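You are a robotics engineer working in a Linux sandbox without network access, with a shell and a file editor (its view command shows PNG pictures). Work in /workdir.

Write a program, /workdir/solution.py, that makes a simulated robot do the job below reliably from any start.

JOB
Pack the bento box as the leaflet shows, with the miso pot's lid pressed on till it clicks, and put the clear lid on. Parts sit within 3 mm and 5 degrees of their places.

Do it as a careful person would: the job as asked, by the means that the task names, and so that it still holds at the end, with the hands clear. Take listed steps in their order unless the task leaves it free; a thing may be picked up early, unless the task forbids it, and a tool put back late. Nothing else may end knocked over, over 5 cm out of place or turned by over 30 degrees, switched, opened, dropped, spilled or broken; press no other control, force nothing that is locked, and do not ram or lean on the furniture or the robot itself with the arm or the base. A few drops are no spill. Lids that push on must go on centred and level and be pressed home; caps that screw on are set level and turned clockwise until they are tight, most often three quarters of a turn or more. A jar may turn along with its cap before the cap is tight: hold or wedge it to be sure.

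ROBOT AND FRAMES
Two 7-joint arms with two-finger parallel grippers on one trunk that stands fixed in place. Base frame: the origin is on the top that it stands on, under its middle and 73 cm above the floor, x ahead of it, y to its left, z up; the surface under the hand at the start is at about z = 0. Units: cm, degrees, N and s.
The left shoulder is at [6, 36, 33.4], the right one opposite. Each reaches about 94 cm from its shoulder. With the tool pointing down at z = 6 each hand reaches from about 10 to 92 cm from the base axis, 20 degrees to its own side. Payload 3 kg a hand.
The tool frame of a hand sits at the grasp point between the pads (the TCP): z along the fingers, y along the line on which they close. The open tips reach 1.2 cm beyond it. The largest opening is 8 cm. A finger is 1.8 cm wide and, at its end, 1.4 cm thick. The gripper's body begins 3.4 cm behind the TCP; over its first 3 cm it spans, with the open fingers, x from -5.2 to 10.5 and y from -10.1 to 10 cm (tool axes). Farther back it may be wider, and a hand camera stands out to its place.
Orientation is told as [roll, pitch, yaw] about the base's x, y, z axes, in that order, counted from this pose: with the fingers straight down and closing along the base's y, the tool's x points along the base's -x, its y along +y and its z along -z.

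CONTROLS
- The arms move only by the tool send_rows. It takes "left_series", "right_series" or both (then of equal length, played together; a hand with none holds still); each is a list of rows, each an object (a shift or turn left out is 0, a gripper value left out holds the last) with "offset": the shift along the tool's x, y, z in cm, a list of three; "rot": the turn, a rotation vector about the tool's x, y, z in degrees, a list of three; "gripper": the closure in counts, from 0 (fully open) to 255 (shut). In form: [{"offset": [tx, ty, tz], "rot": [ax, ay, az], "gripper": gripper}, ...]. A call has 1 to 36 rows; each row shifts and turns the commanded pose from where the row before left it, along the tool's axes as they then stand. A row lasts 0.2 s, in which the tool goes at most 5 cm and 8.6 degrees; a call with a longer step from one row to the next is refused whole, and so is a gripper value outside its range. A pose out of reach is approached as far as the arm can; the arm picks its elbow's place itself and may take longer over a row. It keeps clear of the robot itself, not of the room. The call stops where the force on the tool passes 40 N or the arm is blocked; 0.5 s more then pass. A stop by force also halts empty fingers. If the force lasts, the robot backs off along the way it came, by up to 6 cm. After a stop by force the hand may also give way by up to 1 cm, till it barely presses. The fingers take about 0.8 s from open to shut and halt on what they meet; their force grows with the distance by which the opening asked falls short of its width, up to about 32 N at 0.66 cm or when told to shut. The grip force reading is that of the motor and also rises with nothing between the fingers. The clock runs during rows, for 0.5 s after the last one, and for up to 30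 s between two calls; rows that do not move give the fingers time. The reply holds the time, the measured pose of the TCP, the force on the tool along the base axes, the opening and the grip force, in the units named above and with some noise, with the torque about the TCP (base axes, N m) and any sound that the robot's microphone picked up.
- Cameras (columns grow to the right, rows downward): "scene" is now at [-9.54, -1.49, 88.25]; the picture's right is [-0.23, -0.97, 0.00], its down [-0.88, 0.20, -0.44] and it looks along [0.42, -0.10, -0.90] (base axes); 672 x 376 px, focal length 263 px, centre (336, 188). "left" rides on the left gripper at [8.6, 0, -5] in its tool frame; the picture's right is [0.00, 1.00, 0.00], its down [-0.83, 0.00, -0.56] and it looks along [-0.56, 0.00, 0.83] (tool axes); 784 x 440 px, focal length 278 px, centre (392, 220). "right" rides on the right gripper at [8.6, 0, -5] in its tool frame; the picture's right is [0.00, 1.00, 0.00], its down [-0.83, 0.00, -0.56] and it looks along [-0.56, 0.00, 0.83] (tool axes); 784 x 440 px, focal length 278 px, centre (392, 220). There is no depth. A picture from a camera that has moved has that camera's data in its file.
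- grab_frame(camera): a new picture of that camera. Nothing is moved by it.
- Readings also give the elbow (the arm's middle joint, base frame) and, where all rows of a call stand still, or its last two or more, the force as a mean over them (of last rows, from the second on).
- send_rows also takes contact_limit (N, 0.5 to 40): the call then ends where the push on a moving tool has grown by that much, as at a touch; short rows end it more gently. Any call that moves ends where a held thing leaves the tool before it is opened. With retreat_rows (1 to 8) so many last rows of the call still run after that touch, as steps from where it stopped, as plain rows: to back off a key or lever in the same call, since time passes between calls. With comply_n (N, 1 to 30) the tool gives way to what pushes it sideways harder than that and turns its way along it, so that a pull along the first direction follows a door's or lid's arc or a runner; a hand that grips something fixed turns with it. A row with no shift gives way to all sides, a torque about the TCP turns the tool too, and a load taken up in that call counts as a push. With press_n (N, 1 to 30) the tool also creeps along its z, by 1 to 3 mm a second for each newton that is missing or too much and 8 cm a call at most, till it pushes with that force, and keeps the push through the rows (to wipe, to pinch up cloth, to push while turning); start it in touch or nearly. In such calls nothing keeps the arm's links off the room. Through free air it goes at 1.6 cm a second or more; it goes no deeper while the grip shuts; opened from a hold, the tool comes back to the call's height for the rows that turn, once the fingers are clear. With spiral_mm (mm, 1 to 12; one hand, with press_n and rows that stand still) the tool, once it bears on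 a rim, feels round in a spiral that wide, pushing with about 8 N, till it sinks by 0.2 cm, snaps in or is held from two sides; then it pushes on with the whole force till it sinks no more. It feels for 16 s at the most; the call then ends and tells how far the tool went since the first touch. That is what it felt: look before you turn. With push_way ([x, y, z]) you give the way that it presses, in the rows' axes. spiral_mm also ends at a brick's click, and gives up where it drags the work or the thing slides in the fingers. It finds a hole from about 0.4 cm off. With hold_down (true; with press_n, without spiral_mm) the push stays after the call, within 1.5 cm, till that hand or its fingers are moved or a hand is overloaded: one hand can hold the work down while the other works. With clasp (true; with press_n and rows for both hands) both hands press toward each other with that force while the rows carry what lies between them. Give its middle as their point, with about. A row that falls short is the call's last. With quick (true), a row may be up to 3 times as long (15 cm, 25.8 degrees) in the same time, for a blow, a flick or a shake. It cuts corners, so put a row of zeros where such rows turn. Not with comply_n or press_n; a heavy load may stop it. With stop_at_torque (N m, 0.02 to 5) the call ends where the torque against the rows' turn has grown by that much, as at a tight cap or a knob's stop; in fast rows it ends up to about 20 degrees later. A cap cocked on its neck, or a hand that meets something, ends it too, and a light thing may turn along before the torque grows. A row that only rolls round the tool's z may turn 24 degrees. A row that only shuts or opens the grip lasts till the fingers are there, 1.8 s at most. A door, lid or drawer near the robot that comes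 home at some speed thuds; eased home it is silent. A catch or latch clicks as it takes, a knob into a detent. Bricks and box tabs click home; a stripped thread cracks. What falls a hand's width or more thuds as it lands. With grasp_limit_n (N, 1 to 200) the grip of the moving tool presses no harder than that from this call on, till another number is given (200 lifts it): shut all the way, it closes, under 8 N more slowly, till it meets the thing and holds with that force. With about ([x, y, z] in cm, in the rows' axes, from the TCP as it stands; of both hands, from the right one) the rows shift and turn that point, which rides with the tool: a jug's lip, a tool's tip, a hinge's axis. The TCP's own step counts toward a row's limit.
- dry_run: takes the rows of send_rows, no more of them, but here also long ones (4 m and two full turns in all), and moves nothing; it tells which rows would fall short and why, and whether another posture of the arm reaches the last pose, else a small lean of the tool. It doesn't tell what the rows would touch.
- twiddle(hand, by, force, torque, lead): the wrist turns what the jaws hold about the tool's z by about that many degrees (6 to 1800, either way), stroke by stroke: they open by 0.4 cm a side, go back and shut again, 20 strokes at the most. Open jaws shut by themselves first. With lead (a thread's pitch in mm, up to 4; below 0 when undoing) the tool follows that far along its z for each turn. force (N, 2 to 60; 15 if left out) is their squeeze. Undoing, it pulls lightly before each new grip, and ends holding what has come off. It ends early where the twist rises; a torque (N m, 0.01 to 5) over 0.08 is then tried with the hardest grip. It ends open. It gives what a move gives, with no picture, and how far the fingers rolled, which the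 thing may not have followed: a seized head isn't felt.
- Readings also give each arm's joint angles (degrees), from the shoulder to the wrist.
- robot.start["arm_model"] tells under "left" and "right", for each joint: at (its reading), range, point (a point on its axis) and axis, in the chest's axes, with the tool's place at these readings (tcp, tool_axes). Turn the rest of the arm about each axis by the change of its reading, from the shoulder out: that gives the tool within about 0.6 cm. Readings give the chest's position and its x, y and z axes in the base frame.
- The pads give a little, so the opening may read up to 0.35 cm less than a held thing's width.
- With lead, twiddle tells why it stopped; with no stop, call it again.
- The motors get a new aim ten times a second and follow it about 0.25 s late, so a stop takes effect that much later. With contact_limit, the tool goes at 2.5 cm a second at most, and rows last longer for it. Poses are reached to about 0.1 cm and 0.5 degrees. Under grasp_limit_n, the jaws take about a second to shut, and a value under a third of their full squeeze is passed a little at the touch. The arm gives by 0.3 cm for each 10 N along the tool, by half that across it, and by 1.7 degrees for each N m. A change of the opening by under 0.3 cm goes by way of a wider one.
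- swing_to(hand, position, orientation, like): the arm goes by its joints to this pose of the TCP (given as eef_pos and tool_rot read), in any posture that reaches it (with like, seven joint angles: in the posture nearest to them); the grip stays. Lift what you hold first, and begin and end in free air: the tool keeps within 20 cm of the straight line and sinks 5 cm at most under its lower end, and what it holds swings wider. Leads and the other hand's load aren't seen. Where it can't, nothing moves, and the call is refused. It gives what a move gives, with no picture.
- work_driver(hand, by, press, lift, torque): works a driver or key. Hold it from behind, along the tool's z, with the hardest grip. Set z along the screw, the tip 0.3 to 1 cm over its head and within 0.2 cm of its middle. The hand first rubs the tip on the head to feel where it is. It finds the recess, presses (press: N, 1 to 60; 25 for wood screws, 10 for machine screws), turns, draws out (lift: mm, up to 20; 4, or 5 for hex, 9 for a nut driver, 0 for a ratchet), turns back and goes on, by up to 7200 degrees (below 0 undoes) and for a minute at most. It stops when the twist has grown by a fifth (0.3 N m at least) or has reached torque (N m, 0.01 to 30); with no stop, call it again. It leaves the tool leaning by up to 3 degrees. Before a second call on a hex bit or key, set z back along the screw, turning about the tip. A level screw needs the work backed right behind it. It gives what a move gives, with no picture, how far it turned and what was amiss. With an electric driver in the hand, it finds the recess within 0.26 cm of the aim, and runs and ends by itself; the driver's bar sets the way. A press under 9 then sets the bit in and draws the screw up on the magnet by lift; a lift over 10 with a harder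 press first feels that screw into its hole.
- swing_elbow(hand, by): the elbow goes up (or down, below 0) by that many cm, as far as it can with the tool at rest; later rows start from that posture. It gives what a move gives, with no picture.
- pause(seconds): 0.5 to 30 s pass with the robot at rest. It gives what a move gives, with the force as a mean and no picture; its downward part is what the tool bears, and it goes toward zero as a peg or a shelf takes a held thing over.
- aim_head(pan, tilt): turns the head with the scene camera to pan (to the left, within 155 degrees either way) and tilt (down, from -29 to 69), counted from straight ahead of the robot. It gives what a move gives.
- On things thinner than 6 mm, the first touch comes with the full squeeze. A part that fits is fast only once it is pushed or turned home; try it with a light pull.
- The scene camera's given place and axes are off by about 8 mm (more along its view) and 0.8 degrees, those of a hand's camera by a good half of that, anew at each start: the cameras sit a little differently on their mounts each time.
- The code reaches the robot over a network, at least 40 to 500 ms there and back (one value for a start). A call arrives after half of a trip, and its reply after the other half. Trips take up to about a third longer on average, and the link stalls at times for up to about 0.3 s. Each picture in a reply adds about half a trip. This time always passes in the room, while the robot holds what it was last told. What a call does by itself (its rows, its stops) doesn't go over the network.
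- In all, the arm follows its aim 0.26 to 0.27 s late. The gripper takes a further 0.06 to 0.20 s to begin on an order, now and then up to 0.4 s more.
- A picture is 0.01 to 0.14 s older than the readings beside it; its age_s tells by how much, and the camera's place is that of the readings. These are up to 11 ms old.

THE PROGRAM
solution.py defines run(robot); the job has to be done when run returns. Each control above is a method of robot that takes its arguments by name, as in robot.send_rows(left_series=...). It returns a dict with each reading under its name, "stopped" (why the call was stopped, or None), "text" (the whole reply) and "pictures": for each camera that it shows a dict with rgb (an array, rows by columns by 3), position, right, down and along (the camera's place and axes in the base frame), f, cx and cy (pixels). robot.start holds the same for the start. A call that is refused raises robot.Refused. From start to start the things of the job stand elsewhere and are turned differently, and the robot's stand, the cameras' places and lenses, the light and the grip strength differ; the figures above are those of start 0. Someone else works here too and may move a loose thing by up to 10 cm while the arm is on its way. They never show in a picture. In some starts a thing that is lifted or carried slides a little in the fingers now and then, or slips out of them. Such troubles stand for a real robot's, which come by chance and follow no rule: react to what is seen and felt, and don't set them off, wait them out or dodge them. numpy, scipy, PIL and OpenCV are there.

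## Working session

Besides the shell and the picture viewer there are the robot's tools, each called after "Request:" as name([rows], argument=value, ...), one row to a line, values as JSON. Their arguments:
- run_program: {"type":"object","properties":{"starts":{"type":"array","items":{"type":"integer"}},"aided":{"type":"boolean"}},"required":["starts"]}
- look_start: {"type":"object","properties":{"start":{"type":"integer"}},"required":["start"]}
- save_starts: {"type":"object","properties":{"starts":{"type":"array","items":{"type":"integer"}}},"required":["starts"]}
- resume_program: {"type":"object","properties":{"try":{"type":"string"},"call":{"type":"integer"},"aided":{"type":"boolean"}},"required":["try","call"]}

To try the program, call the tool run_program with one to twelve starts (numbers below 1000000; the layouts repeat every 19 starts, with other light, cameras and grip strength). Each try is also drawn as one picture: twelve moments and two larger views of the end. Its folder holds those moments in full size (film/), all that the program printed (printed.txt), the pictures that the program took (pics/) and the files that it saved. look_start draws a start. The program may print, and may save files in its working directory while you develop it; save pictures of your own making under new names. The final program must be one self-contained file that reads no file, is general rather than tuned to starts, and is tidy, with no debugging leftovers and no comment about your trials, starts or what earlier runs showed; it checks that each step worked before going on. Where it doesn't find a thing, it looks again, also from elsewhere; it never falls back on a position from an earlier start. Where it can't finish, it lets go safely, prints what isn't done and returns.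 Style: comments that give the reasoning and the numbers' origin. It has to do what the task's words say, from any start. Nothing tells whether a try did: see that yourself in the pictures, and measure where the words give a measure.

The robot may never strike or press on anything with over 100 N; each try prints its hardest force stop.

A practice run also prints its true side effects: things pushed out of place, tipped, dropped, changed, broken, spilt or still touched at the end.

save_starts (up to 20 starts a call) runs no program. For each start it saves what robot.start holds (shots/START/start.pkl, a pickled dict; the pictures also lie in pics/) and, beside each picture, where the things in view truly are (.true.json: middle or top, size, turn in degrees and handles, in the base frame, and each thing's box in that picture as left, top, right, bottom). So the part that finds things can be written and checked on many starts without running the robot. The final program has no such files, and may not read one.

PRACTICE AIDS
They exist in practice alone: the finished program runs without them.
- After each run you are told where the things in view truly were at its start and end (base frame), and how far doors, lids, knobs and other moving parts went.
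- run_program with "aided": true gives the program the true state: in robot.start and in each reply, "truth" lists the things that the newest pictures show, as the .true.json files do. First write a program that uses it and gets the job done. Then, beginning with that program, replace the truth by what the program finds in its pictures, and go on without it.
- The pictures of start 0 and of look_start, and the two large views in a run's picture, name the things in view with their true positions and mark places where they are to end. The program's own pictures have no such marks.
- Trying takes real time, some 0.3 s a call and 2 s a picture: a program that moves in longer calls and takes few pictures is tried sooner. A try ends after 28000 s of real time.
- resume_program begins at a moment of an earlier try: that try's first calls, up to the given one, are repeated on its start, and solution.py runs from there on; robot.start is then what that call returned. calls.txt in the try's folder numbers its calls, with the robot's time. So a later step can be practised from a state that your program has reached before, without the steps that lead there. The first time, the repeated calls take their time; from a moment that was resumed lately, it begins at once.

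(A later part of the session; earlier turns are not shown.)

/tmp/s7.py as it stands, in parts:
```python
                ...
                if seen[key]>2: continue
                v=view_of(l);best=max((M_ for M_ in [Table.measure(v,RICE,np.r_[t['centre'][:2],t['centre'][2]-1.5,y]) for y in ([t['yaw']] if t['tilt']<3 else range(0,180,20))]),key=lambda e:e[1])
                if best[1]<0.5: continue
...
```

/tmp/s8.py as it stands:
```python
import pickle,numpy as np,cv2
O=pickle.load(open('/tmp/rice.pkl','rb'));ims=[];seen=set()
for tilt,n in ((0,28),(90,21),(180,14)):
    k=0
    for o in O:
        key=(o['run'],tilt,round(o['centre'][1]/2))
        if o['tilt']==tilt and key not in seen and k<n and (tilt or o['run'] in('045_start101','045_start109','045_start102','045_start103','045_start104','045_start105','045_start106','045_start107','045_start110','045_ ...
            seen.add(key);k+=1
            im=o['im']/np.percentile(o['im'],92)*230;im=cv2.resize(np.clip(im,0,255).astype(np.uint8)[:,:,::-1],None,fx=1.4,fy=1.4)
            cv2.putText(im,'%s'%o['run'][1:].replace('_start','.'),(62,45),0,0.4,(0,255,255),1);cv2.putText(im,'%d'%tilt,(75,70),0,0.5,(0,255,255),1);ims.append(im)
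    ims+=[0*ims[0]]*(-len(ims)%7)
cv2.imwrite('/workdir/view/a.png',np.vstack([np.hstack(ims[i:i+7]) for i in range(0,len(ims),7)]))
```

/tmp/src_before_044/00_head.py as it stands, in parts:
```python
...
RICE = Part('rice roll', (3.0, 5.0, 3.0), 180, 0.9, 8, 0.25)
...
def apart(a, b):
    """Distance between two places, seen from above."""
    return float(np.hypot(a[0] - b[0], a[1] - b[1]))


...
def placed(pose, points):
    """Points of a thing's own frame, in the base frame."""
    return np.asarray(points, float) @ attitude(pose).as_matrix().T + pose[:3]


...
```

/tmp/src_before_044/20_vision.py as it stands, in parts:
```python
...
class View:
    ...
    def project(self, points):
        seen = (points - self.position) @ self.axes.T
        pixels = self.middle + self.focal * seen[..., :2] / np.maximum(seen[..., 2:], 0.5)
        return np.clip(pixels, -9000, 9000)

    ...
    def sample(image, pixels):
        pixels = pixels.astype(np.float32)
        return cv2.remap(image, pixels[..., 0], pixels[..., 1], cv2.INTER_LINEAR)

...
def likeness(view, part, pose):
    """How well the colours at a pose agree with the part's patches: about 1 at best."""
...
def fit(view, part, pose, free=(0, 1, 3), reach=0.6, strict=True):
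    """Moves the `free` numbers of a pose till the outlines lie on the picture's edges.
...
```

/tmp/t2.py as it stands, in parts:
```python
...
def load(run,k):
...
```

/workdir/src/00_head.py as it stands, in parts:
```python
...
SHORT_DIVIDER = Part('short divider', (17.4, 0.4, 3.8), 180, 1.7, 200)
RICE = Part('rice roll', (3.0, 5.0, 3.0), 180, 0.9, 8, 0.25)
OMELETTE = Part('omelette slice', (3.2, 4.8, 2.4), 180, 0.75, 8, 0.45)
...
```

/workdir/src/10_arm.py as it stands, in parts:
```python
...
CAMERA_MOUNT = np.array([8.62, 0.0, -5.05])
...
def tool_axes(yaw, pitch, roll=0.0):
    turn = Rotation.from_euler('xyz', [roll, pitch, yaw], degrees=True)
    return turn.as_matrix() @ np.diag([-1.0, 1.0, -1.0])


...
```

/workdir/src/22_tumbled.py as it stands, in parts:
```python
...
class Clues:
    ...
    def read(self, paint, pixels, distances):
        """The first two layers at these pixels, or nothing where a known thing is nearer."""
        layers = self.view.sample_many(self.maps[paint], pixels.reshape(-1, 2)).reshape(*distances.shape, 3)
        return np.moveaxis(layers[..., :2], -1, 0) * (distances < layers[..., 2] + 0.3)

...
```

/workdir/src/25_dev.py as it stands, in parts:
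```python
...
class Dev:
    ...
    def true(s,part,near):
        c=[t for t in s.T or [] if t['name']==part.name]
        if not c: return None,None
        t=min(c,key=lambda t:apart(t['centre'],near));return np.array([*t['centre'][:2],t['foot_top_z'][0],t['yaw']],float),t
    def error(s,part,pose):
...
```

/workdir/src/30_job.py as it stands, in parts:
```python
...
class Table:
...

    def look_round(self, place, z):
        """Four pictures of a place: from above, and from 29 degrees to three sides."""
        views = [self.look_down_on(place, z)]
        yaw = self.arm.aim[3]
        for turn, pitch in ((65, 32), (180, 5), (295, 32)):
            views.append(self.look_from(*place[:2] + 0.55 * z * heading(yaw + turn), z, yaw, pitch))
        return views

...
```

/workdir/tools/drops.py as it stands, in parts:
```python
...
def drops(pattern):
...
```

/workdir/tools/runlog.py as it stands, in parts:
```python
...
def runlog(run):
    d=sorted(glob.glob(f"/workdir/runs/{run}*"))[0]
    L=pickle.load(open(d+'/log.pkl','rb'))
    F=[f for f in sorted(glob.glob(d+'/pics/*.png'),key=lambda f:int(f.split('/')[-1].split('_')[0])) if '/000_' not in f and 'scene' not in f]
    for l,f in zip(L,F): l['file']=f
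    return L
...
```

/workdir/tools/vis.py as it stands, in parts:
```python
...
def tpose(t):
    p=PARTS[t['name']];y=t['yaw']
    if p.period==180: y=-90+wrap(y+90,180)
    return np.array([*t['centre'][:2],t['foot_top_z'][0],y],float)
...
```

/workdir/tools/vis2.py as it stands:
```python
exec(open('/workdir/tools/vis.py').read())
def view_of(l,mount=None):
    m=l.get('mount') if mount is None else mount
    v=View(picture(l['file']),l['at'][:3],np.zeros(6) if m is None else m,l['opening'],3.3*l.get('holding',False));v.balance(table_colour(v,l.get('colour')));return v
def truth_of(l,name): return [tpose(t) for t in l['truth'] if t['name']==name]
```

View /workdir/view/a.png

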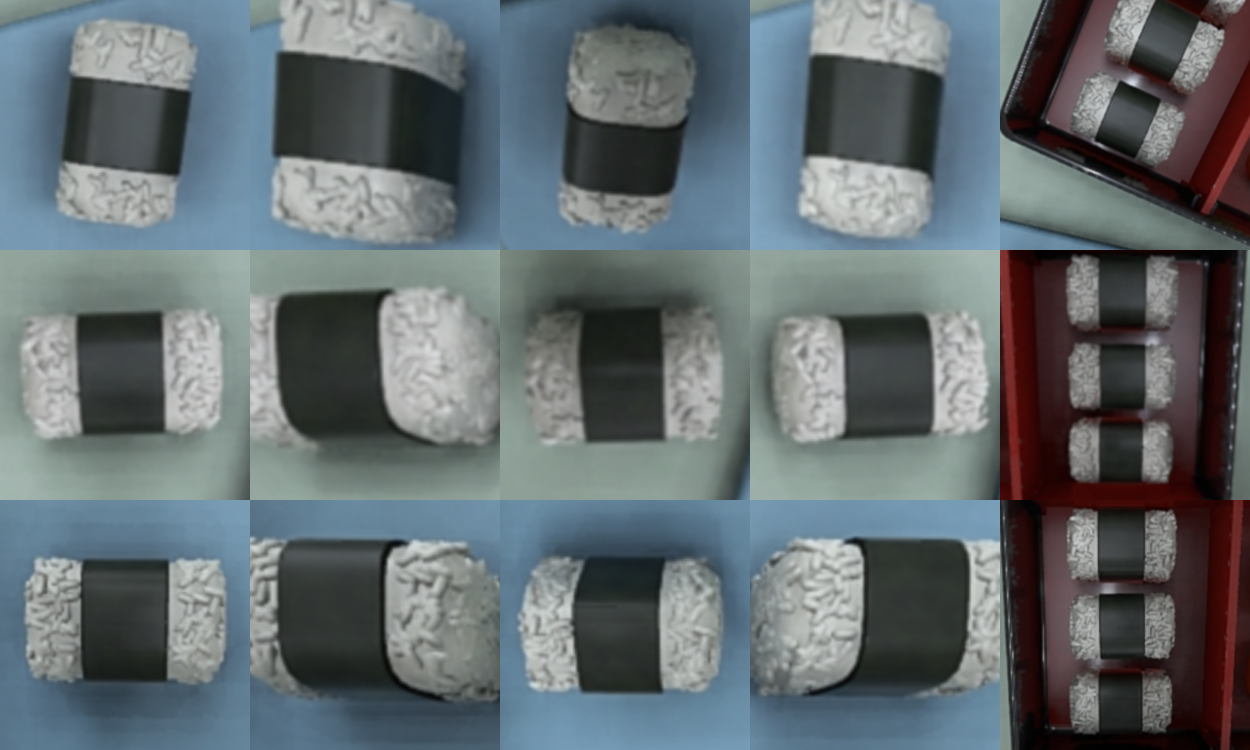

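```bash
cd /workdir; sed -i "s/best=max((M_ for M_ in \[Table.measure(v,RICE,/best=max((M_ for M_ in [meas(v,RICE,/; s/^out=\[\]/def meas(v,part,pose):\n    pose,a=fit(v,part,pose);return pose,a*min(likeness(v,part,pose),1)\nout=[]/" /tmp/s7.py; time python3 /tmp/s7.py && python3 /tmp/s8.py
```

```text
Counter({0: 98, 90: 27, 180: 1})
real	0m19.467s
user	0m15.620s
sys	0m0.362s
```

View /workdir/view/a.png

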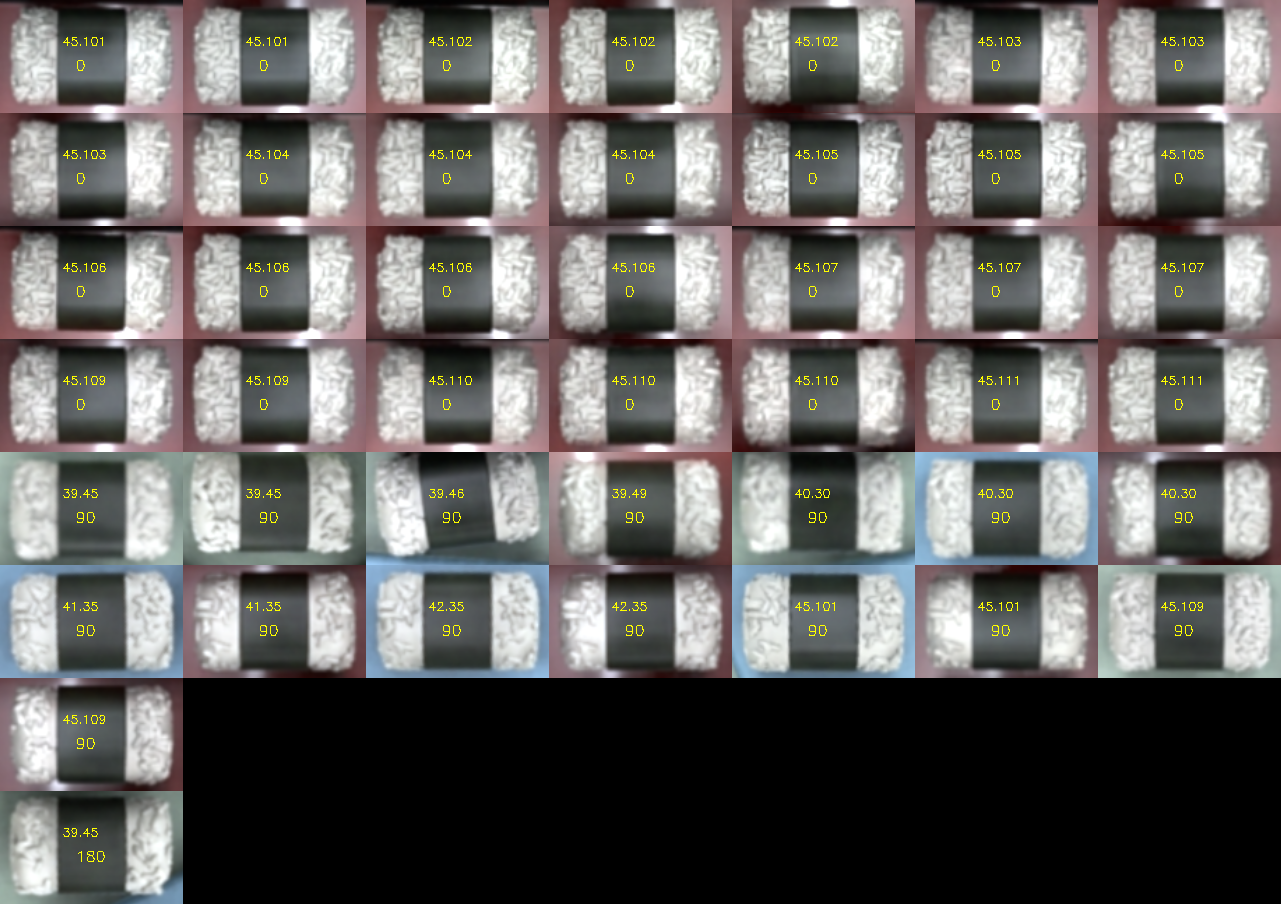

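```bash
cd /workdir; cat > /tmp/s9.py <<'E'
exec(open('/workdir/tools/drops.py').read())
import collections,pickle
def meas(v,part,pose):
    pose,a=fit(v,part,pose);return pose,a*min(likeness(v,part,pose),1)
def patch(v,pose):
    x,y=np.mgrid[-1.6:1.61:0.04,-2.6:2.61:0.04]
    face=placed(pose,np.stack([x,y,0*x+2.9],-1))
    return np.log(v.sample(v.rgb,v.project(face)).sum(2)+0.01),v.sample(v.clear,v.project(face))
R={}
for d in sorted(glob.glob('/workdir/runs/039*')+glob.glob('/workdir/runs/04*')):
    r=os.path.basename(d)
    if not os.path.exists(d+'/log.pkl'): continue
    try: L=runlog(r)
    except Exception as e: continue
    refs=[];tests=[];i=0
    while i<len(L)-3:
        l=L[i];cam=l['at'][:3]+tool_axes(*l['at'][3:])@CAMERA_MOUNT
        if l['tag']=='sight' and len(refs)<3 and 'file' in l:
            for t in l['truth']:
                if t['name']=='rice roll' and apart(t['centre'],l['at'])<1 and t['tilt']<2:
                    v=view_of(l);p,s=meas(v,RICE,tpose(t));refs.append(patch(v,p))
        if all(L[i+k]['tag'].startswith(('look_round','round:')) for k in range(4)) and 'file' in L[i+3]:
            for t in l['truth']:
                if t['name']=='rice roll' and cam[2]<20 and apart(t['centre'],cam)<4.5 and (t['tilt']%90<3 or t['tilt']%90>87) and t['foot_top_z'][1]-t['foot_top_z'][0]<3.4 and len(tests)<6:
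                    V=[view_of(L[i+k]) for k in range(4)]
                    p,s=max([meas(V[0],RICE,np.r_[t['centre'][:2],t['centre'][2]-1.5,y]) for y in ([t['yaw']] if t['tilt']<3 else range(0,180,20))],key=lambda e:e[1])
                    if s>0.5: tests.append((i,int(round(t['tilt']/90))*90,[patch(v,p) for v in V]))
            i+=3
        i+=1
    if tests: R[r]=(refs,tests)
pickle.dump(R,open('/tmp/rice2.pkl','wb'));print({r:(len(a),len(b)) for r,(a,b) in R.items()})
E
time python3 /tmp/s9.py; cat > /tmp/s10.py <<'E'
import pickle,numpy as np,cv2,sys
R=pickle.load(open('/tmp/rice2.pkl','rb'))
def hp(a,s1=1.2,s2=4): return cv2.GaussianBlur(a,(0,0),s1)-cv2.GaussianBlur(a,(0,0),s2)
def bh(a): return cv2.GaussianBlur(cv2.morphologyEx(a,cv2.MORPH_BLACKHAT,cv2.getStructuringElement(cv2.MORPH_ELLIPSE,(7,7))),(0,0),1.0)
def score(ref,test,f):
    a=f(ref);best=-1
    for b in (f(test),f(test)[::-1,::-1].copy()):
        s=0
        for lo,hi in ((11,32),(99,120)):
            s+=cv2.matchTemplate(b[18-5:63+5,lo-4:hi+4],a[18:63,lo:hi],cv2.TM_CCOEFF_NORMED).max()/2
        best=max(best,s)
    return best
allrefs=[v[0][0][0] for v in R.values() if v[0]]
for name,f in (('hp',hp),('bh',bh)):
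  out={0:[],90:[],180:[]}
  for r,(refs,tests) in R.items():
    for i,tilt,P in tests:
        for ref in refs[:3]:
            out[tilt].append([score(ref[0],p[0],f) for p in P])
  for k,v in out.items():
    if v:
        v=np.array(v);print(name,k,len(v),'view0',np.percentile(v[:,0],[0,10,50,90,100]).round(2),'mean',np.percentile(v.mean(1),[0,10,50,90,100]).round(2),'max',np.percentile(v.max(1),[0,10,50,90,100]).round(2))
E
python3 /tmp/s10.py
```

```text
{'039_start42': (3, 4), '039_start45': (3, 2), '039_start46': (1, 1), '039_start47': (3, 3), '039_start48': (3, 1), '039_start49': (3, 2), '040_start30': (3, 5), '041_start29': (3, 6), '041_start33': (3, 3), '041_start34': (3, 6), '041_start35': (3, 1), '041_start36': (3, 3), '042_start29': (3, 6), '042_start34': (3, 6), '042_start35': (3, 1), '042_start36': (3, 3), '042_start38': (3, 2), '044_start23': (3, 1), '044_start29': (3, 2), '045_start101': (3, 1), '045_start108': (3, 1), '045_start109': (3, 2)}
hp 0 153 view0 [0.22 0.29 0.4  0.55 0.65] mean [0.28 0.34 0.41 0.56 0.63] max [0.32 0.41 0.53 0.76 0.88]
hp 90 28 view0 [0.17 0.2  0.27 0.33 0.34] mean [0.22 0.23 0.26 0.3  0.33] max [0.23 0.27 0.3  0.36 0.38]
hp 180 3 view0 [0.28 0.29 0.34 0.37 0.38] mean [0.29 0.3  0.33 0.33 0.33] max [0.31 0.31 0.34 0.37 0.38]
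bh 0 153 view0 [0.19 0.3  0.44 0.59 0.71] mean [0.26 0.38 0.49 0.58 0.64] max [0.3  0.51 0.66 0.8  0.9 ]
bh 90 28 view0 [0.23 0.26 0.29 0.36 0.38] mean [0.21 0.26 0.32 0.37 0.4 ] max [0.23 0.3  0.36 0.42 0.49]
bh 180 3 view0 [0.21 0.23 0.33 0.37 0.38] mean [0.25 0.26 0.29 0.33 0.34] max [0.34 0.34 0.34 0.4  0.41]
real	0m34.248s
user	0m26.294s
sys	0m0.978s
```

```bash
cd /workdir; ls; wc -l src/*.py; cat build.sh; ls tools
```

```text
build.sh
dev
pics
runs
shots
solution.py
src
src_v1
src_v2
start0
tools
view
   173 src/00_head.py
   311 src/10_arm.py
    27 src/20_truth.py
   450 src/20_vision.py
   274 src/22_tumbled.py
    59 src/25_dev.py
  1384 src/30_job.py
  2678 total
#!/bin/bash
cd /workdir
if [ "$1" = final ]; then cat src/00_head.py src/10_arm.py src/20_vision.py src/22_tumbled.py src/30_job.py | grep -v '# DEV$' > solution.py
else cat src/00_head.py src/10_arm.py src/20_vision.py src/22_tumbled.py src/25_dev.py src/30_job.py $1 > solution.py; fi
(cd /tmp && python3 -c "import runpy;runpy.run_path('/workdir/solution.py')"); python3 -m pyflakes solution.py 2>/dev/null | head
ba.py
ball.py
brief.sh
drops.py
ed.py
elbow.py
evalfit.py
geo.py
kin.py
mont.py
rec.sh
runlog.py
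state.py
sum.sh
vis.py
vis2.py
```

```bash
cd /workdir; sed -n 1,520p src/30_job.py
```

```text
# ------------------------------------------------------------------ gripping

# tool: the tool's pose; width: of the thing between the fingers; opening: before
# closing; flaw: what speaks against it, on the scale of `Packer.effort`.
Grip = namedtuple('Grip', 'arm tool width opening flaw', defaults=[0.0])
HOVER = 4.6   # the last look is taken from this far above a grip
MEETING = np.array([39.0, 3.0, 20.0])   # where a divider changes hands: well within both arms' reach


def clearance(tool, opening, obstacles, width=np.inf):
    """Least distance (0.5 at most) between the hand and the obstacles' points, or the board's level.

    With the width of a thing to grip, the way of the closing fingers counts too.
    """
    axes, blocks = tool_axes(*tool[3:]), hand_blocks(opening)
    blocks[3:, 0, 1] = min(opening, width + 0.4) / 2
    lowest = tool[2] + np.minimum(blocks[:3, 0] * axes[2], blocks[:3, 1] * axes[2]).sum(1).min()
    x, y, z = axes.T @ obstacles.T - np.c_[tool[:3] @ axes]
    by_fingers = (np.abs(x) < 1.4) & (np.abs(y) < opening / 2 + 3.1) & (z < TIP + 0.5)
    points = np.c_[x, np.abs(y), z][by_fingers | (z < -2.9) & (np.abs(x) < 11.5) & (np.abs(y) < 10.6)]
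    beyond = np.maximum(blocks[:, None, 0] - points, points - blocks[:, None, 1])
    gaps = np.linalg.norm(np.maximum(beyond, 0), axis=2) + np.minimum(beyond.max(2), 0)
    return min(gaps.min(initial=0.5), lowest - BOARD)


def wall_points(part, pose, inset=0.0):
    """Points all over a thing's sides."""
    a, b, height = np.array(part.size) - [2 * inset, 2 * inset, 0]
    if part is CLEAR_LID:
        height = 1.3
    if part.period == 180:
        corners = np.array([[a, b], [-a, b], [-a, -b], [a, -b], [a, b]]) / 2
        edge = np.vstack([np.linspace(p, q, int(apart(p, q) / 0.6) + 2)
                          for p, q in zip(corners, corners[1:])])
    else:
        edge = heading(np.arange(0, 360, 15)).T * a / 2
    return placed(pose, np.vstack([np.c_[edge, np.full(len(edge), z)] for z in np.arange(height, 0, -1.0)]))


def covers(part, pose, point, margin=0.0):
    """Whether a point lies within a thing's outline, seen from above."""
    middle = middle_of(part, pose)
    x, y, z = np.abs(attitude(pose).inv().apply(np.append(point[:2] - middle[:2], 0)))
    a, b, c = np.array(part.size) / 2 + margin
    return z < c and (x < a and y < b if part.period == 180 else np.hypot(x, y) < a)


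def lowest_tip(tool, opening):
    return placed(tool, list(product((-0.9, 0.9), (-opening / 2 - 1.4, opening / 2 + 1.4), [-TIP])))[:, 2].min()


def drawn_back(tool, by):
    """The pose `by` cm higher in the plane between the fingers."""
    return np.r_[placed(tool * [1, 1, 1, 1, 0, 1], [0, 0, by]), tool[3:]]


def holds(part):
    """Every way in which fingers can close on a part, in its own frame.

    Each is the hand's turn, roll and lean, the width between the fingers and the point that they meet.
    """
    height = part.size[2]
    if part is CLEAR_LID:
        return [((turn, 0, lean), 1.2, (0, 0, height)) for turn in (0, 180) for lean in (0, 15, 25, 33, 40)]
    if part in DIVIDERS:
        # One that has to change hands is held 7 cm off its middle, to leave room for the other hand.
        return [((turn, roll, 0), height if roll % 180 else part.size[1], (x, 0, height / 2 + 1.5 * heading(roll)[0]))
                for turn in (0, 180) for roll in (0, 90, 180, 270) for x in ((-7, 7) if roll else (0, -3, 3, -6, 6))]
    turns = [*product(range(0, 360, 90 if part.period == 180 else 15), [0]), (0, 90), (0, -90)]
    return [((turn, roll, lean), height if roll else part.size[turn % 180 == 0], (0, 0, height / 2))
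            for turn, roll in turns for lean in range(-180, 180, 5)]


def righting_lean(held):
    """The tool's pose, at the origin, whose lean makes a thing held at `held` as upright as it can."""
    up = frame(held)[:3, 2]
    return np.array([0, 0, 0, 0, np.clip(bearing([up[2], -up[0]]), -35, 55), 0])


def tool_to_put(goal, held, like):
    """The tool's pose, near `like`, that brings a thing held at `held` (in its frame) to `goal`."""
    tool = np.r_[compose(goal, relative(held, np.zeros(4))), like[4:]]
    tool[3] = like[3] + wrap(tool[3] - like[3])
    return tool


# ------------------------------------------------------------------ the table

# Places from which the hand's camera looks down to search the table; the first
# three take in all of it, the others look past what the fingers may have hidden.
STATIONS = [(38, -5, 40), (40, -33, 34), (31, 20, 34),
            (46, 8, 34), (38, 28, 30), (46, -18, 32), (28, -32, 32), (22, 8, 30), (48, -40, 36)]
# Things that are easily told go first; a doubtful one can't then be taken to lie on them.
SEARCH_ORDER = (CLEAR_LID, POT_LID, GREEN_CUP, ORANGE_CUP, OMELETTE, SUSHI, RICE, POT,
                LONG_DIVIDER, SHORT_DIVIDER, TOMATO, MEATBALL)
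SURE = 0.4    # likeness times the outline's support, above which a thing counts as seen


class Table:
    """What is where, as seen by the hands' cameras."""

    def __init__(self, robot):
        self.robot = robot
        self.arms = {side: Arm(robot, side) for side in ('right', 'left')}
        self.mounts, self.colours = {}, {}
        self.arm = None      # the one at work; the other waits out of its way
        self.box = None
        self.things = []

    @property
    def other(self):
        return next(arm for arm in self.arms.values() if arm is not self.arm)

    def look(self, load=3.3):
        arm = self.arm
        picture = self.robot.grab_frame(camera=arm.side)['pictures'][arm.side]
        view = View(picture, arm.at[:3], self.mounts.get(arm.side, np.zeros(6)), arm.opening, load * arm.holding)
        self.colours[arm.side] = table_colour(view, self.colours.get(arm.side))
        if self.colours[arm.side] is None:
            raise Trouble('the table is not to be seen')
        view.balance(self.colours[arm.side])
        return view

    def look_from(self, x, y, z, yaw=0.0, pitch=CAMERA_DOWN):
        """Looks with the camera there, or as near to that as the arm gets with ease."""
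        arm = self.arm
        tool = tool_for_camera(x, y, z, yaw, pitch)
        tool[3] = arm.yaw_for(tool, yaw)
        tool, opening = arm.eased(tool), None if arm.holding else 8
        if not arm.travel(tool, opening=opening):
            arm.lift_elbow(0)
            arm.travel(tool, opening=opening)
        return self.look()

    def look_down_on(self, place, z, pitch=24.0):
        """Looks straight down on a place, with as little turning of the hand as will do.

        At the usual pitch the place shows well clear of the fingers.
        """
        arm = self.arm
        if arm.holding:
            # A load is kept level, so the camera stands back instead.
            back = (z - RIM) * np.tan(np.radians(25.5 - arm.aim[4]))
            return self.look_from(*place[:2] - back * heading(arm.aim[3]), z, *arm.aim[3:5])

        def awkwardness(yaw):
            tool = tool_for_camera(*place[:2], z, yaw, pitch)
            return (abs(yaw - arm.aim[3]) + 60 * max(0, 3 - arm.ease(tool))
                    + 60 * max(0, 12 - arm.base_gap(tool)))
        yaws = [arm.aim[3], *arm.sign * np.arange(0.0, 181, 45)]
        return self.look_from(*place[:2], z, min(yaws, key=awkwardness), pitch)

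    def look_round(self, place, z):
        """Four pictures of a place: from above, and from 29 degrees to three sides."""
        views = [self.look_down_on(place, z)]
        yaw = self.arm.aim[3]
        for turn, pitch in ((65, 32), (180, 5), (295, 32)):
            views.append(self.look_from(*place[:2] + 0.55 * z * heading(yaw + turn), z, yaw, pitch))
        return views

    def use(self, arm):
        if arm is self.arm:
            return
        for other in self.arms.values():
            if other is not arm:
                other.park()
        self.arm = arm
        if self.box is None:
            # The hand starts above the leaflet, which stands 26 cm high.
            arm.move(raised(arm.aim, max(arm.aim[2], 34)))
        elif arm.side not in self.mounts:
            self.calibrate()

    def calibrate(self):
        """Finds how the camera really sits on the hand: it may be off by up to 1 cm.

        Shifted views tell the camera's turn, turned views its shift.
        """
        s = self.arm.sign
        for _ in range(3):
            views = [self.look_from(self.box[0] + dx, self.box[1] + dy, *rest) for dx, dy, *rest in (
                (3, 14 * s, 27), (3, -14 * s, 27), (-6, 0, 20, 0, 0),
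                (0, -11 * s, 19, 90 * s, 0), (9, 0, 20, 180 * s, 0))]
            mount, box, agreement = calibrate(views, self.box)
            note('calibrated', self.arm.side, mount, box, agreement)  # DEV
            # The box may have been moved between the pictures; one more has to bear them out.
            if agreement > 0.4:
                self.mounts[self.arm.side] = mount
                self.set_box(box)
                self.locate_box()
                if apart(box, self.box) < 0.25:
                    return
            else:
                self.find_box()
        raise Trouble('the box does not keep still enough to set the camera by')

    def packed(self, part):
        return next((thing for thing in self.things if thing.part is part and thing.place is not None), None)

    def seat(self, part):
        """The packed thing that `part` belongs in or on, if any."""
        return self.packed(SEATS[part][0]) if part in SEATS else None

    def foot_height(self, view, part, pose):
        """What a thing stands on: its seat, the box's floor, the rack, the board or the table."""
        if part in (BOX, CLEAR_LID):
            return 0.0
        seats = CUPS if part in BALLS else SEATS.get(part, ())[:1]
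        for thing in self.things:
            if thing.part in seats and not thing.tumbled and apart(thing.pose, pose) < 1.5:
                return thing.pose[2] + SEATS[part][1]
        if covers(BOX, self.box, pose):
            return FLOOR
        if part in DIVIDERS:
            return RACK
        around = view.project(pose[:3] * [1, 1, 0] + ring(*np.add(part.size[:2], 1.6), BOARD))[None]
        board, table = (view.sample(view.paint(paint), around).sum() for paint in ('board', 'table'))
        return BOARD if board > table else 0.0

    @staticmethod
    def measure(view, part, pose):
        """Fits a thing that is near `pose`. Gives its pose, and how sure it is to be there."""
        pose, agreement = fit(view, part, pose, (0, 1, 3) if part.period == 180 else (0, 1))
        if part is SUSHI:
            turn = filling_turn(view, pose)
            if turn is None:
                return pose, 0.0
            pose[3] += wrap(turn - pose[3])
        return pose, agreement * min(likeness(view, part, pose), 1)

    def candidates(self, view, part, middle, radius):
        """(sureness, pose) of all that looks like `part` near a place, the surest first."""
        level = {BOX: 0, CLEAR_LID: 0, LONG_DIVIDER: RACK, SHORT_DIVIDER: RACK}.get(part, BOARD / 2)
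        found = []
        for pose in matches(view, part, middle, radius, level):
            foot = self.foot_height(view, part, pose)
            ray = pose[:3] + [0, 0, part.size[2] * 0.7] - view.position
            pose[:3] += ray * (foot - level) / ray[2]
            pose, sureness = self.measure(view, part, pose)
            found.append((sureness, pose))
        return sorted(found, key=lambda entry: -entry[0])

    def taken(self, part, pose, but=None):
        """Whether this place is known to hold another thing that `part` doesn't stack with."""
        stacks = [{top, seat} for top, (seat, _) in SEATS.items()]
        return any(covers(thing.part, thing.pose, pose, 0.5) or covers(part, pose, thing.middle)
                   for thing in self.things
                   if thing is not but and not (thing.place is not None and {part, thing.part} in stacks))

    def believable(self, sureness, pose):
        """The box's walls mirror things, so it takes more to believe in one there."""
        return sureness > SURE + 0.15 * covers(BOX, self.box, pose, 1.0)

    def find_box(self):
        for station in STATIONS:
            view = self.look_from(*station)
            for pose in matches(view, BOX, view.position, 22, 0)[:2]:
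                # Till the camera is set, the box may seem 1 cm too high or too low.
                pose, agreement = fit(view, BOX, pose, (0, 1, 2, 3), 1.0)
                if agreement * likeness(view, BOX, pose) > 0.65:
                    self.set_box(pose * [1, 1, 0, 1])
                    return
        raise Trouble('the box is not to be found')

    def find_leaflet(self):
        """It stands beyond the box, where a leaning hand could meet it."""
        for shift in (0, 12, -12):
            view = self.look_from(self.box[0] + 8, self.box[1] + shift, 40, 0, 20)
            for pose in matches(view, SHEET, self.box + [26, 0, 0, 0], 16, 0)[:2]:
                pose, agreement = fit(view, SHEET, pose, reach=1.5)
                note('leaflet', pose, agreement, likeness(view, SHEET, pose))  # DEV
                if agreement * likeness(view, SHEET, pose) > SURE:
                    for arm in self.arms.values():
                        arm.leaflet = pose
                    return
        raise Trouble('the leaflet is not to be found')

    def set_box(self, pose):
        """The box is the same both ways round; its x axis is taken to point to the right."""
        pose[3] = -90 + wrap(pose[3] + 90, 180)
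        for thing in self.things:
            if covers(BOX, self.box, thing.middle):
                thing.pose = compose(pose, relative(self.box, thing.pose))
        self.box = pose

    def see_box(self, view):
        """Measures the box again. Tells whether the picture showed it well."""
        pose, sureness = fit(view, BOX, self.box, reach=0.5)
        if sureness < 0.55:
            for sureness, pose in self.candidates(view, BOX, self.box, 13)[:1]:
                sureness -= 0.1
        note('   box', pose - self.box, sureness, DEV.error(BOX, pose))  # DEV
        if sureness >= 0.55:
            self.set_box(pose)
        return sureness >= 0.55

    def locate_box(self):
        """Measures the box with all of its rim in view, looking again if it has moved."""
        low = 31 if self.arm.holding else 26
        for z in (low, low + 9, low + 2):
            before = self.box
            if (self.see_box(self.look_down_on(self.box, z, CAMERA_DOWN))
                    and apart(before, self.box) < 2 and z < low + 9):
                return
        self.find_box()

    def box_still(self, view):
        """Whether a close, slanting picture (good to 0.2 cm) shows the box where it was."""
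        pose, agreement = fit(view, BOX, self.box, reach=0.5, strict=False)
        note('   box still?', pose - self.box, agreement, DEV.error(BOX, self.box))  # DEV
        return agreement > 0.45 and apart(pose, self.box) < 0.3 and abs(pose[3] - self.box[3]) < 1.3

    def survey(self):
        """Finds all that is still to be packed, looking from one station after another."""
        wanted = [part for part, _ in LEAFLET]
        self.things = [thing for thing in self.things if thing.place is not None]
        for thing in self.things:
            wanted.remove(thing.part)
        views = [self.look_from(*station) for station in STATIONS[:2]]
        for station in STATIONS[2:]:
            views.append(self.look_from(*station))
            for part in SEARCH_ORDER:
                found = [entry for view in views if part in wanted
                         for entry in self.candidates(view, part, view.position, 0.75 * view.position[2])]
                for sureness, pose in sorted(found, key=lambda entry: -entry[0]):
                    if part in wanted and not self.taken(part, pose) and self.believable(sureness, pose):
                        self.things.append(Thing(part, pose))
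                        wanted.remove(part)
                        note('found', part.name, pose, sureness, DEV.error(part, pose))  # DEV
            if not wanted:
                return
            views = []
        raise Trouble('not found: ' + ', '.join(part.name for part in wanted))

    def seek(self, view, thing, near, radius):
        """(sureness, pose) of the best match for an upright thing near a place that is not another thing."""
        return next((entry for entry in self.candidates(view, thing.part, near, radius)
                     if not self.taken(thing.part, entry[1], thing)), (0.0, thing.pose))

    def see(self, view, thing, radius=13.0):
        """Measures a thing again, where it was or else near by. Tells whether it was seen."""
        part = thing.part
        pose, sureness = self.measure(view, part, thing.pose)
        if sureness < SURE + 0.15:
            other = self.seek(view, thing, thing.pose, radius)
            if other[0] > sureness + 0.1:
                sureness, pose = other
        note('   see', part.name, pose, '%.2f' % sureness, DEV.error(part, pose))  # DEV
        if sureness > SURE:
            thing.seen_at(pose)
        return sureness > SURE

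    def see_divider(self, thing):
        """Measures the loose dividers near this one. Tells whether it was seen.

        With an end hidden, one passes for the other; so each has to show both its ends.
        """
        around = thing.pose
        for back, z in ((3.5, 24), (7.0, 27), (0.5, 22)):
            view = self.look_from(around[0] - back, around[1], z, wrap(around[3] + 90, 180), 14)
            for divider in self.things:
                if divider.part in DIVIDERS and divider.place is None and not divider.tumbled:
                    poses = (between_ends(view, divider.part, pose)
                             for sureness, pose in self.candidates(view, divider.part, around, 13) if sureness > SURE)
                    pose = next((pose for pose in poses if pose is not None), None)
                    note('   ends', divider.part.name, None if pose is None else DEV.error(divider.part, pose))  # DEV
                    if pose is not None:
                        divider.seen_at(pose)
            if thing.pose is not around:
                return True
        return False

    def inspect(self, thing):
        """Measures the box, then a thing in it (a ball with its cup) from above. Tells whether it was seen."""
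        self.locate_box()
        # The lamp may glare in one picture, so the next is taken from a little aside.
        for shift, z in (((0, 0), 18), ((1.5, 1.5), 21), ((-1.5, -1.5), 17), ((0, 0), 24)):
            view = self.look_down_on(thing.pose[:2] + shift, z)
            if self.see(view, thing, 2.0):
                cup = self.seat(thing.part) if thing.part in BALLS else None
                group = [thing, cup] if cup and self.see(view, cup, 2.0) else [thing]
                # The rim in the same picture cancels the arm's error, but the part
                # of it that shows from so near is too small to be trusted far.
                rim, agreement = fit(view, BOX, self.box, reach=0.2)
                note('   rim', rim - self.box, agreement)  # DEV
                if agreement > 0.3 and apart(rim, self.box) < 0.2 and abs(rim[3] - self.box[3]) < 0.6:
                    for each in group:
                        each.pose = compose(self.box, relative(rim, each.pose))
                return True
        return False

    def clues(self, views, thing):
        known = [Thing(BOX, self.box), Thing(SHEET, self.arm.leaflet), *self.things]
        return [Clues(view, thing.part, [other for other in known if other is not thing]) for view in views]

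    def examine(self, thing, near):
        """Looks all round a place for a thing that may lie anyhow. Tells whether it is there."""
        part = thing.part
        for radius in (12, 5) if part.large else (6, 3):
            views = self.look_round(near, 32 if part.large else 18)
            # A fall may have pushed the neighbours about.
            for other in self.things:
                if not (other is thing or other.tumbled or other.part.large) and apart(other.pose, near) < 8:
                    self.see(views[0], other, 2.5)
            clues = self.clues(views, thing)
            score, pose = best_pose(clues, part, near, radius)
            aside, near = apart(near, middle_of(part, pose)), middle_of(part, pose)
            note('   examine', part.name, '%.2f' % score, near, pose[3:], 'tilt %.0f' % tilt(pose), DEV.lying(part, near))  # DEV
            if score < FAINT.get(part, 0.55):
                return False
            if aside < radius / 2:
                break
        expected = frame(thing.pose)[:3, 2]
        thing.seen_at(self.standing(clues, part, pose))
        if part in MARKED and tilt(thing.pose) < 40:
            # A marked face comes to 4 % or more, a plain one to 2.5 % at most.
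            upright = (np.median([markings(view, part, thing.pose) for view in views]) > 0.032) == MARKED[part]
        else:
            # On its side it hides both faces; a wrong guess shows once it has been stood up.
            upright = part not in MARKED or frame(pose)[:3, 2] @ expected > 0
        if not upright:
            thing.pose = rolled(part, thing.pose, 180)
        thing.fallen |= thing.tumbled
        note('   LIES', thing.pose, 'tilt %.0f' % tilt(thing.pose))  # DEV
        return True

    def standing(self, clues, part, pose):
        """The upright pose of a thing, if standing on the ground agrees with the pictures about as well as `pose`."""
        if part in DIVIDERS or tilt(pose) > 32:
            return pose
        level = np.r_[middle_of(part, pose)[:2], 0, pose[3]]
        level[2] = self.foot_height(clues[0].view, part, level)
        (free, _), (score, refined) = refine(clues, part, pose, 0), refine(clues, part, level, [1, 1, 0, 0, 0, 1])
        # How far one edge would be lifted, and how far the middle; the pictures leave this much in doubt.
        slant, rise = np.radians(tilt(pose)) * max(part.size), middle_of(part, pose)[2] - middle_of(part, level)[2]
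        if score < 0.85 * free and (slant > 0.9 or abs(rise) > 0.6):
            return pose
        measured = [self.measure(clue.view, part, refined[:4]) for clue in clues]
        level, sureness = max(measured, key=lambda entry: entry[1])
        return level if sureness > SURE else pose

    def find(self, thing):
        """Looks for a thing that is not where it was: round that place, then all over."""
        part, thing.place = thing.part, None
        note('   FIND', part.name)  # DEV
        # The clear lid may lie on the box, and hide it.
        if part is not CLEAR_LID:
            self.locate_box()
        if thing.fallen and self.examine(thing, thing.middle):
            return
        for station in (None, *STATIONS):
            view = self.look_from(*station) if station else self.look_down_on(thing.middle, 27)
            radius = 0.75 * view.position[2]
            sureness, pose = self.seek(view, thing, view.position, radius)
            if self.believable(sureness, pose) and not thing.fallen:
                thing.seen_at(pose)
                note('   found', pose, sureness, DEV.error(part, pose))  # DEV
                return
            score, pose = best_pose(self.clues([view], thing), part, view.position, radius)
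            note('   search', '%.2f' % score, middle_of(part, pose), DEV.lying(part, pose))  # DEV
            if score > FAINT.get(part, 0.55) and self.examine(thing, middle_of(part, pose)):
                return
        self.survey()

    def obstacles(self, but):
        """Points all over the box, the other things, and the rack (12 x 8 x 2.2) between the dividers' homes."""
        others = [thing for thing in self.things if thing is not but]
        first, second = (thing.pose if thing.home is None else thing.home
                         for thing in self.things if thing.part in DIVIDERS)
        rack = np.r_[(first[:2] + second[:2]) / 2, 0, first[3]]
        return np.vstack([wall_points(BOX, self.box), wall_points(BOX, self.box, 0.4),
                          placed(rack, np.mgrid[-6:6:16j, -4:4:11j, 1.2:2.2:2j].reshape(3, -1).T),
                          *(wall_points(thing.part, thing.pose) for thing in others),
                          *(surface(thing.part, thing.pose) for thing in others if not thing.part.large)])

    def free_spots(self, thing):
        """Poses on the board or table with room all round, where both hands reach; the nearest first."""
        view = self.look_from(32, 18, 30, self.arm.sign * 45.0)
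        xs, ys = np.arange(12, 48, 0.25), np.arange(-30, 40, 0.25)
        spots = []
        for paint, z in (('board', BOARD), ('table', 0.0)):
            bare = cv2.blur(view.from_above(view.paint(paint) * view.clear, xs, ys, z), (3, 3)) > 0.5
            room = cv2.distanceTransform(np.pad(bare, 1).astype(np.uint8), cv2.DIST_L2, 5)[1:-1, 1:-1] * 0.25
            spots += [np.array([xs[i], ys[j], z, self.box[3]])
                      for i, j in np.argwhere(room[::6, ::6] > 3.6) * 6]
        return sorted(spots, key=lambda spot: apart(spot, thing.pose) + 30 * sum(
            max(0, 3 - arm.ease(np.r_[spot[:2], TRAVEL + 1, 90 * arm.sign, 0, 0])) for arm in self.arms.values()))


# ------------------------------------------------------------------ the job

class Packer(Table):

    def __init__(self, robot):
        super().__init__(robot)
        self.origin = None     # the grip by which the load was taken up
        self.capped = False    # whether the pot's lid has clicked
        self.corrections = 0   # how often a packed thing has been touched again
        self.shaken = False    # whether what is packed has to be looked over
        self.misses = []       # the tool's poses in grips that have failed

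    def grips(self, arm, thing, pitches, deepest):
        """Ways for this arm to grip a thing from above, clear of all else."""
        part, pose = thing.part, thing.pose
        obstacles = self.obstacles(thing)
        if part is CLEAR_LID:
            turns = {turn: (6.0, 1.2)[turn % 180 == 0] for turn in (0, 90, 180, 270)}
        elif part.period == 180:
            turns = {turn: part.size[turn % 180 == 0] for turn in (0, 90, 180, 270)}
        else:
            turns = {turn: part.size[1] for turn in range(0, 360, 15)}
        # In the box there may be room only for a shallower or narrower grip, or one a little aside.
        tight = covers(BOX, self.box, pose)
        bites = np.arange(deepest, 0.24, -0.15)[:9 if tight else 1]
        spares = (2.0,) if part is CLEAR_LID else (1.4, 0.8, 0.45)
        shifts = (0, 0.1, -0.1, 0.2, -0.2) if tight else (0,)

        def fitting(bite, pitch, offset, turn):
            width, height = turns[turn], part.size[2] - bite + TIP * np.cos(np.radians(pitch))
            tool = np.r_[compose(pose, np.array([offset, 0, height, turn])), pitch, 0]
```

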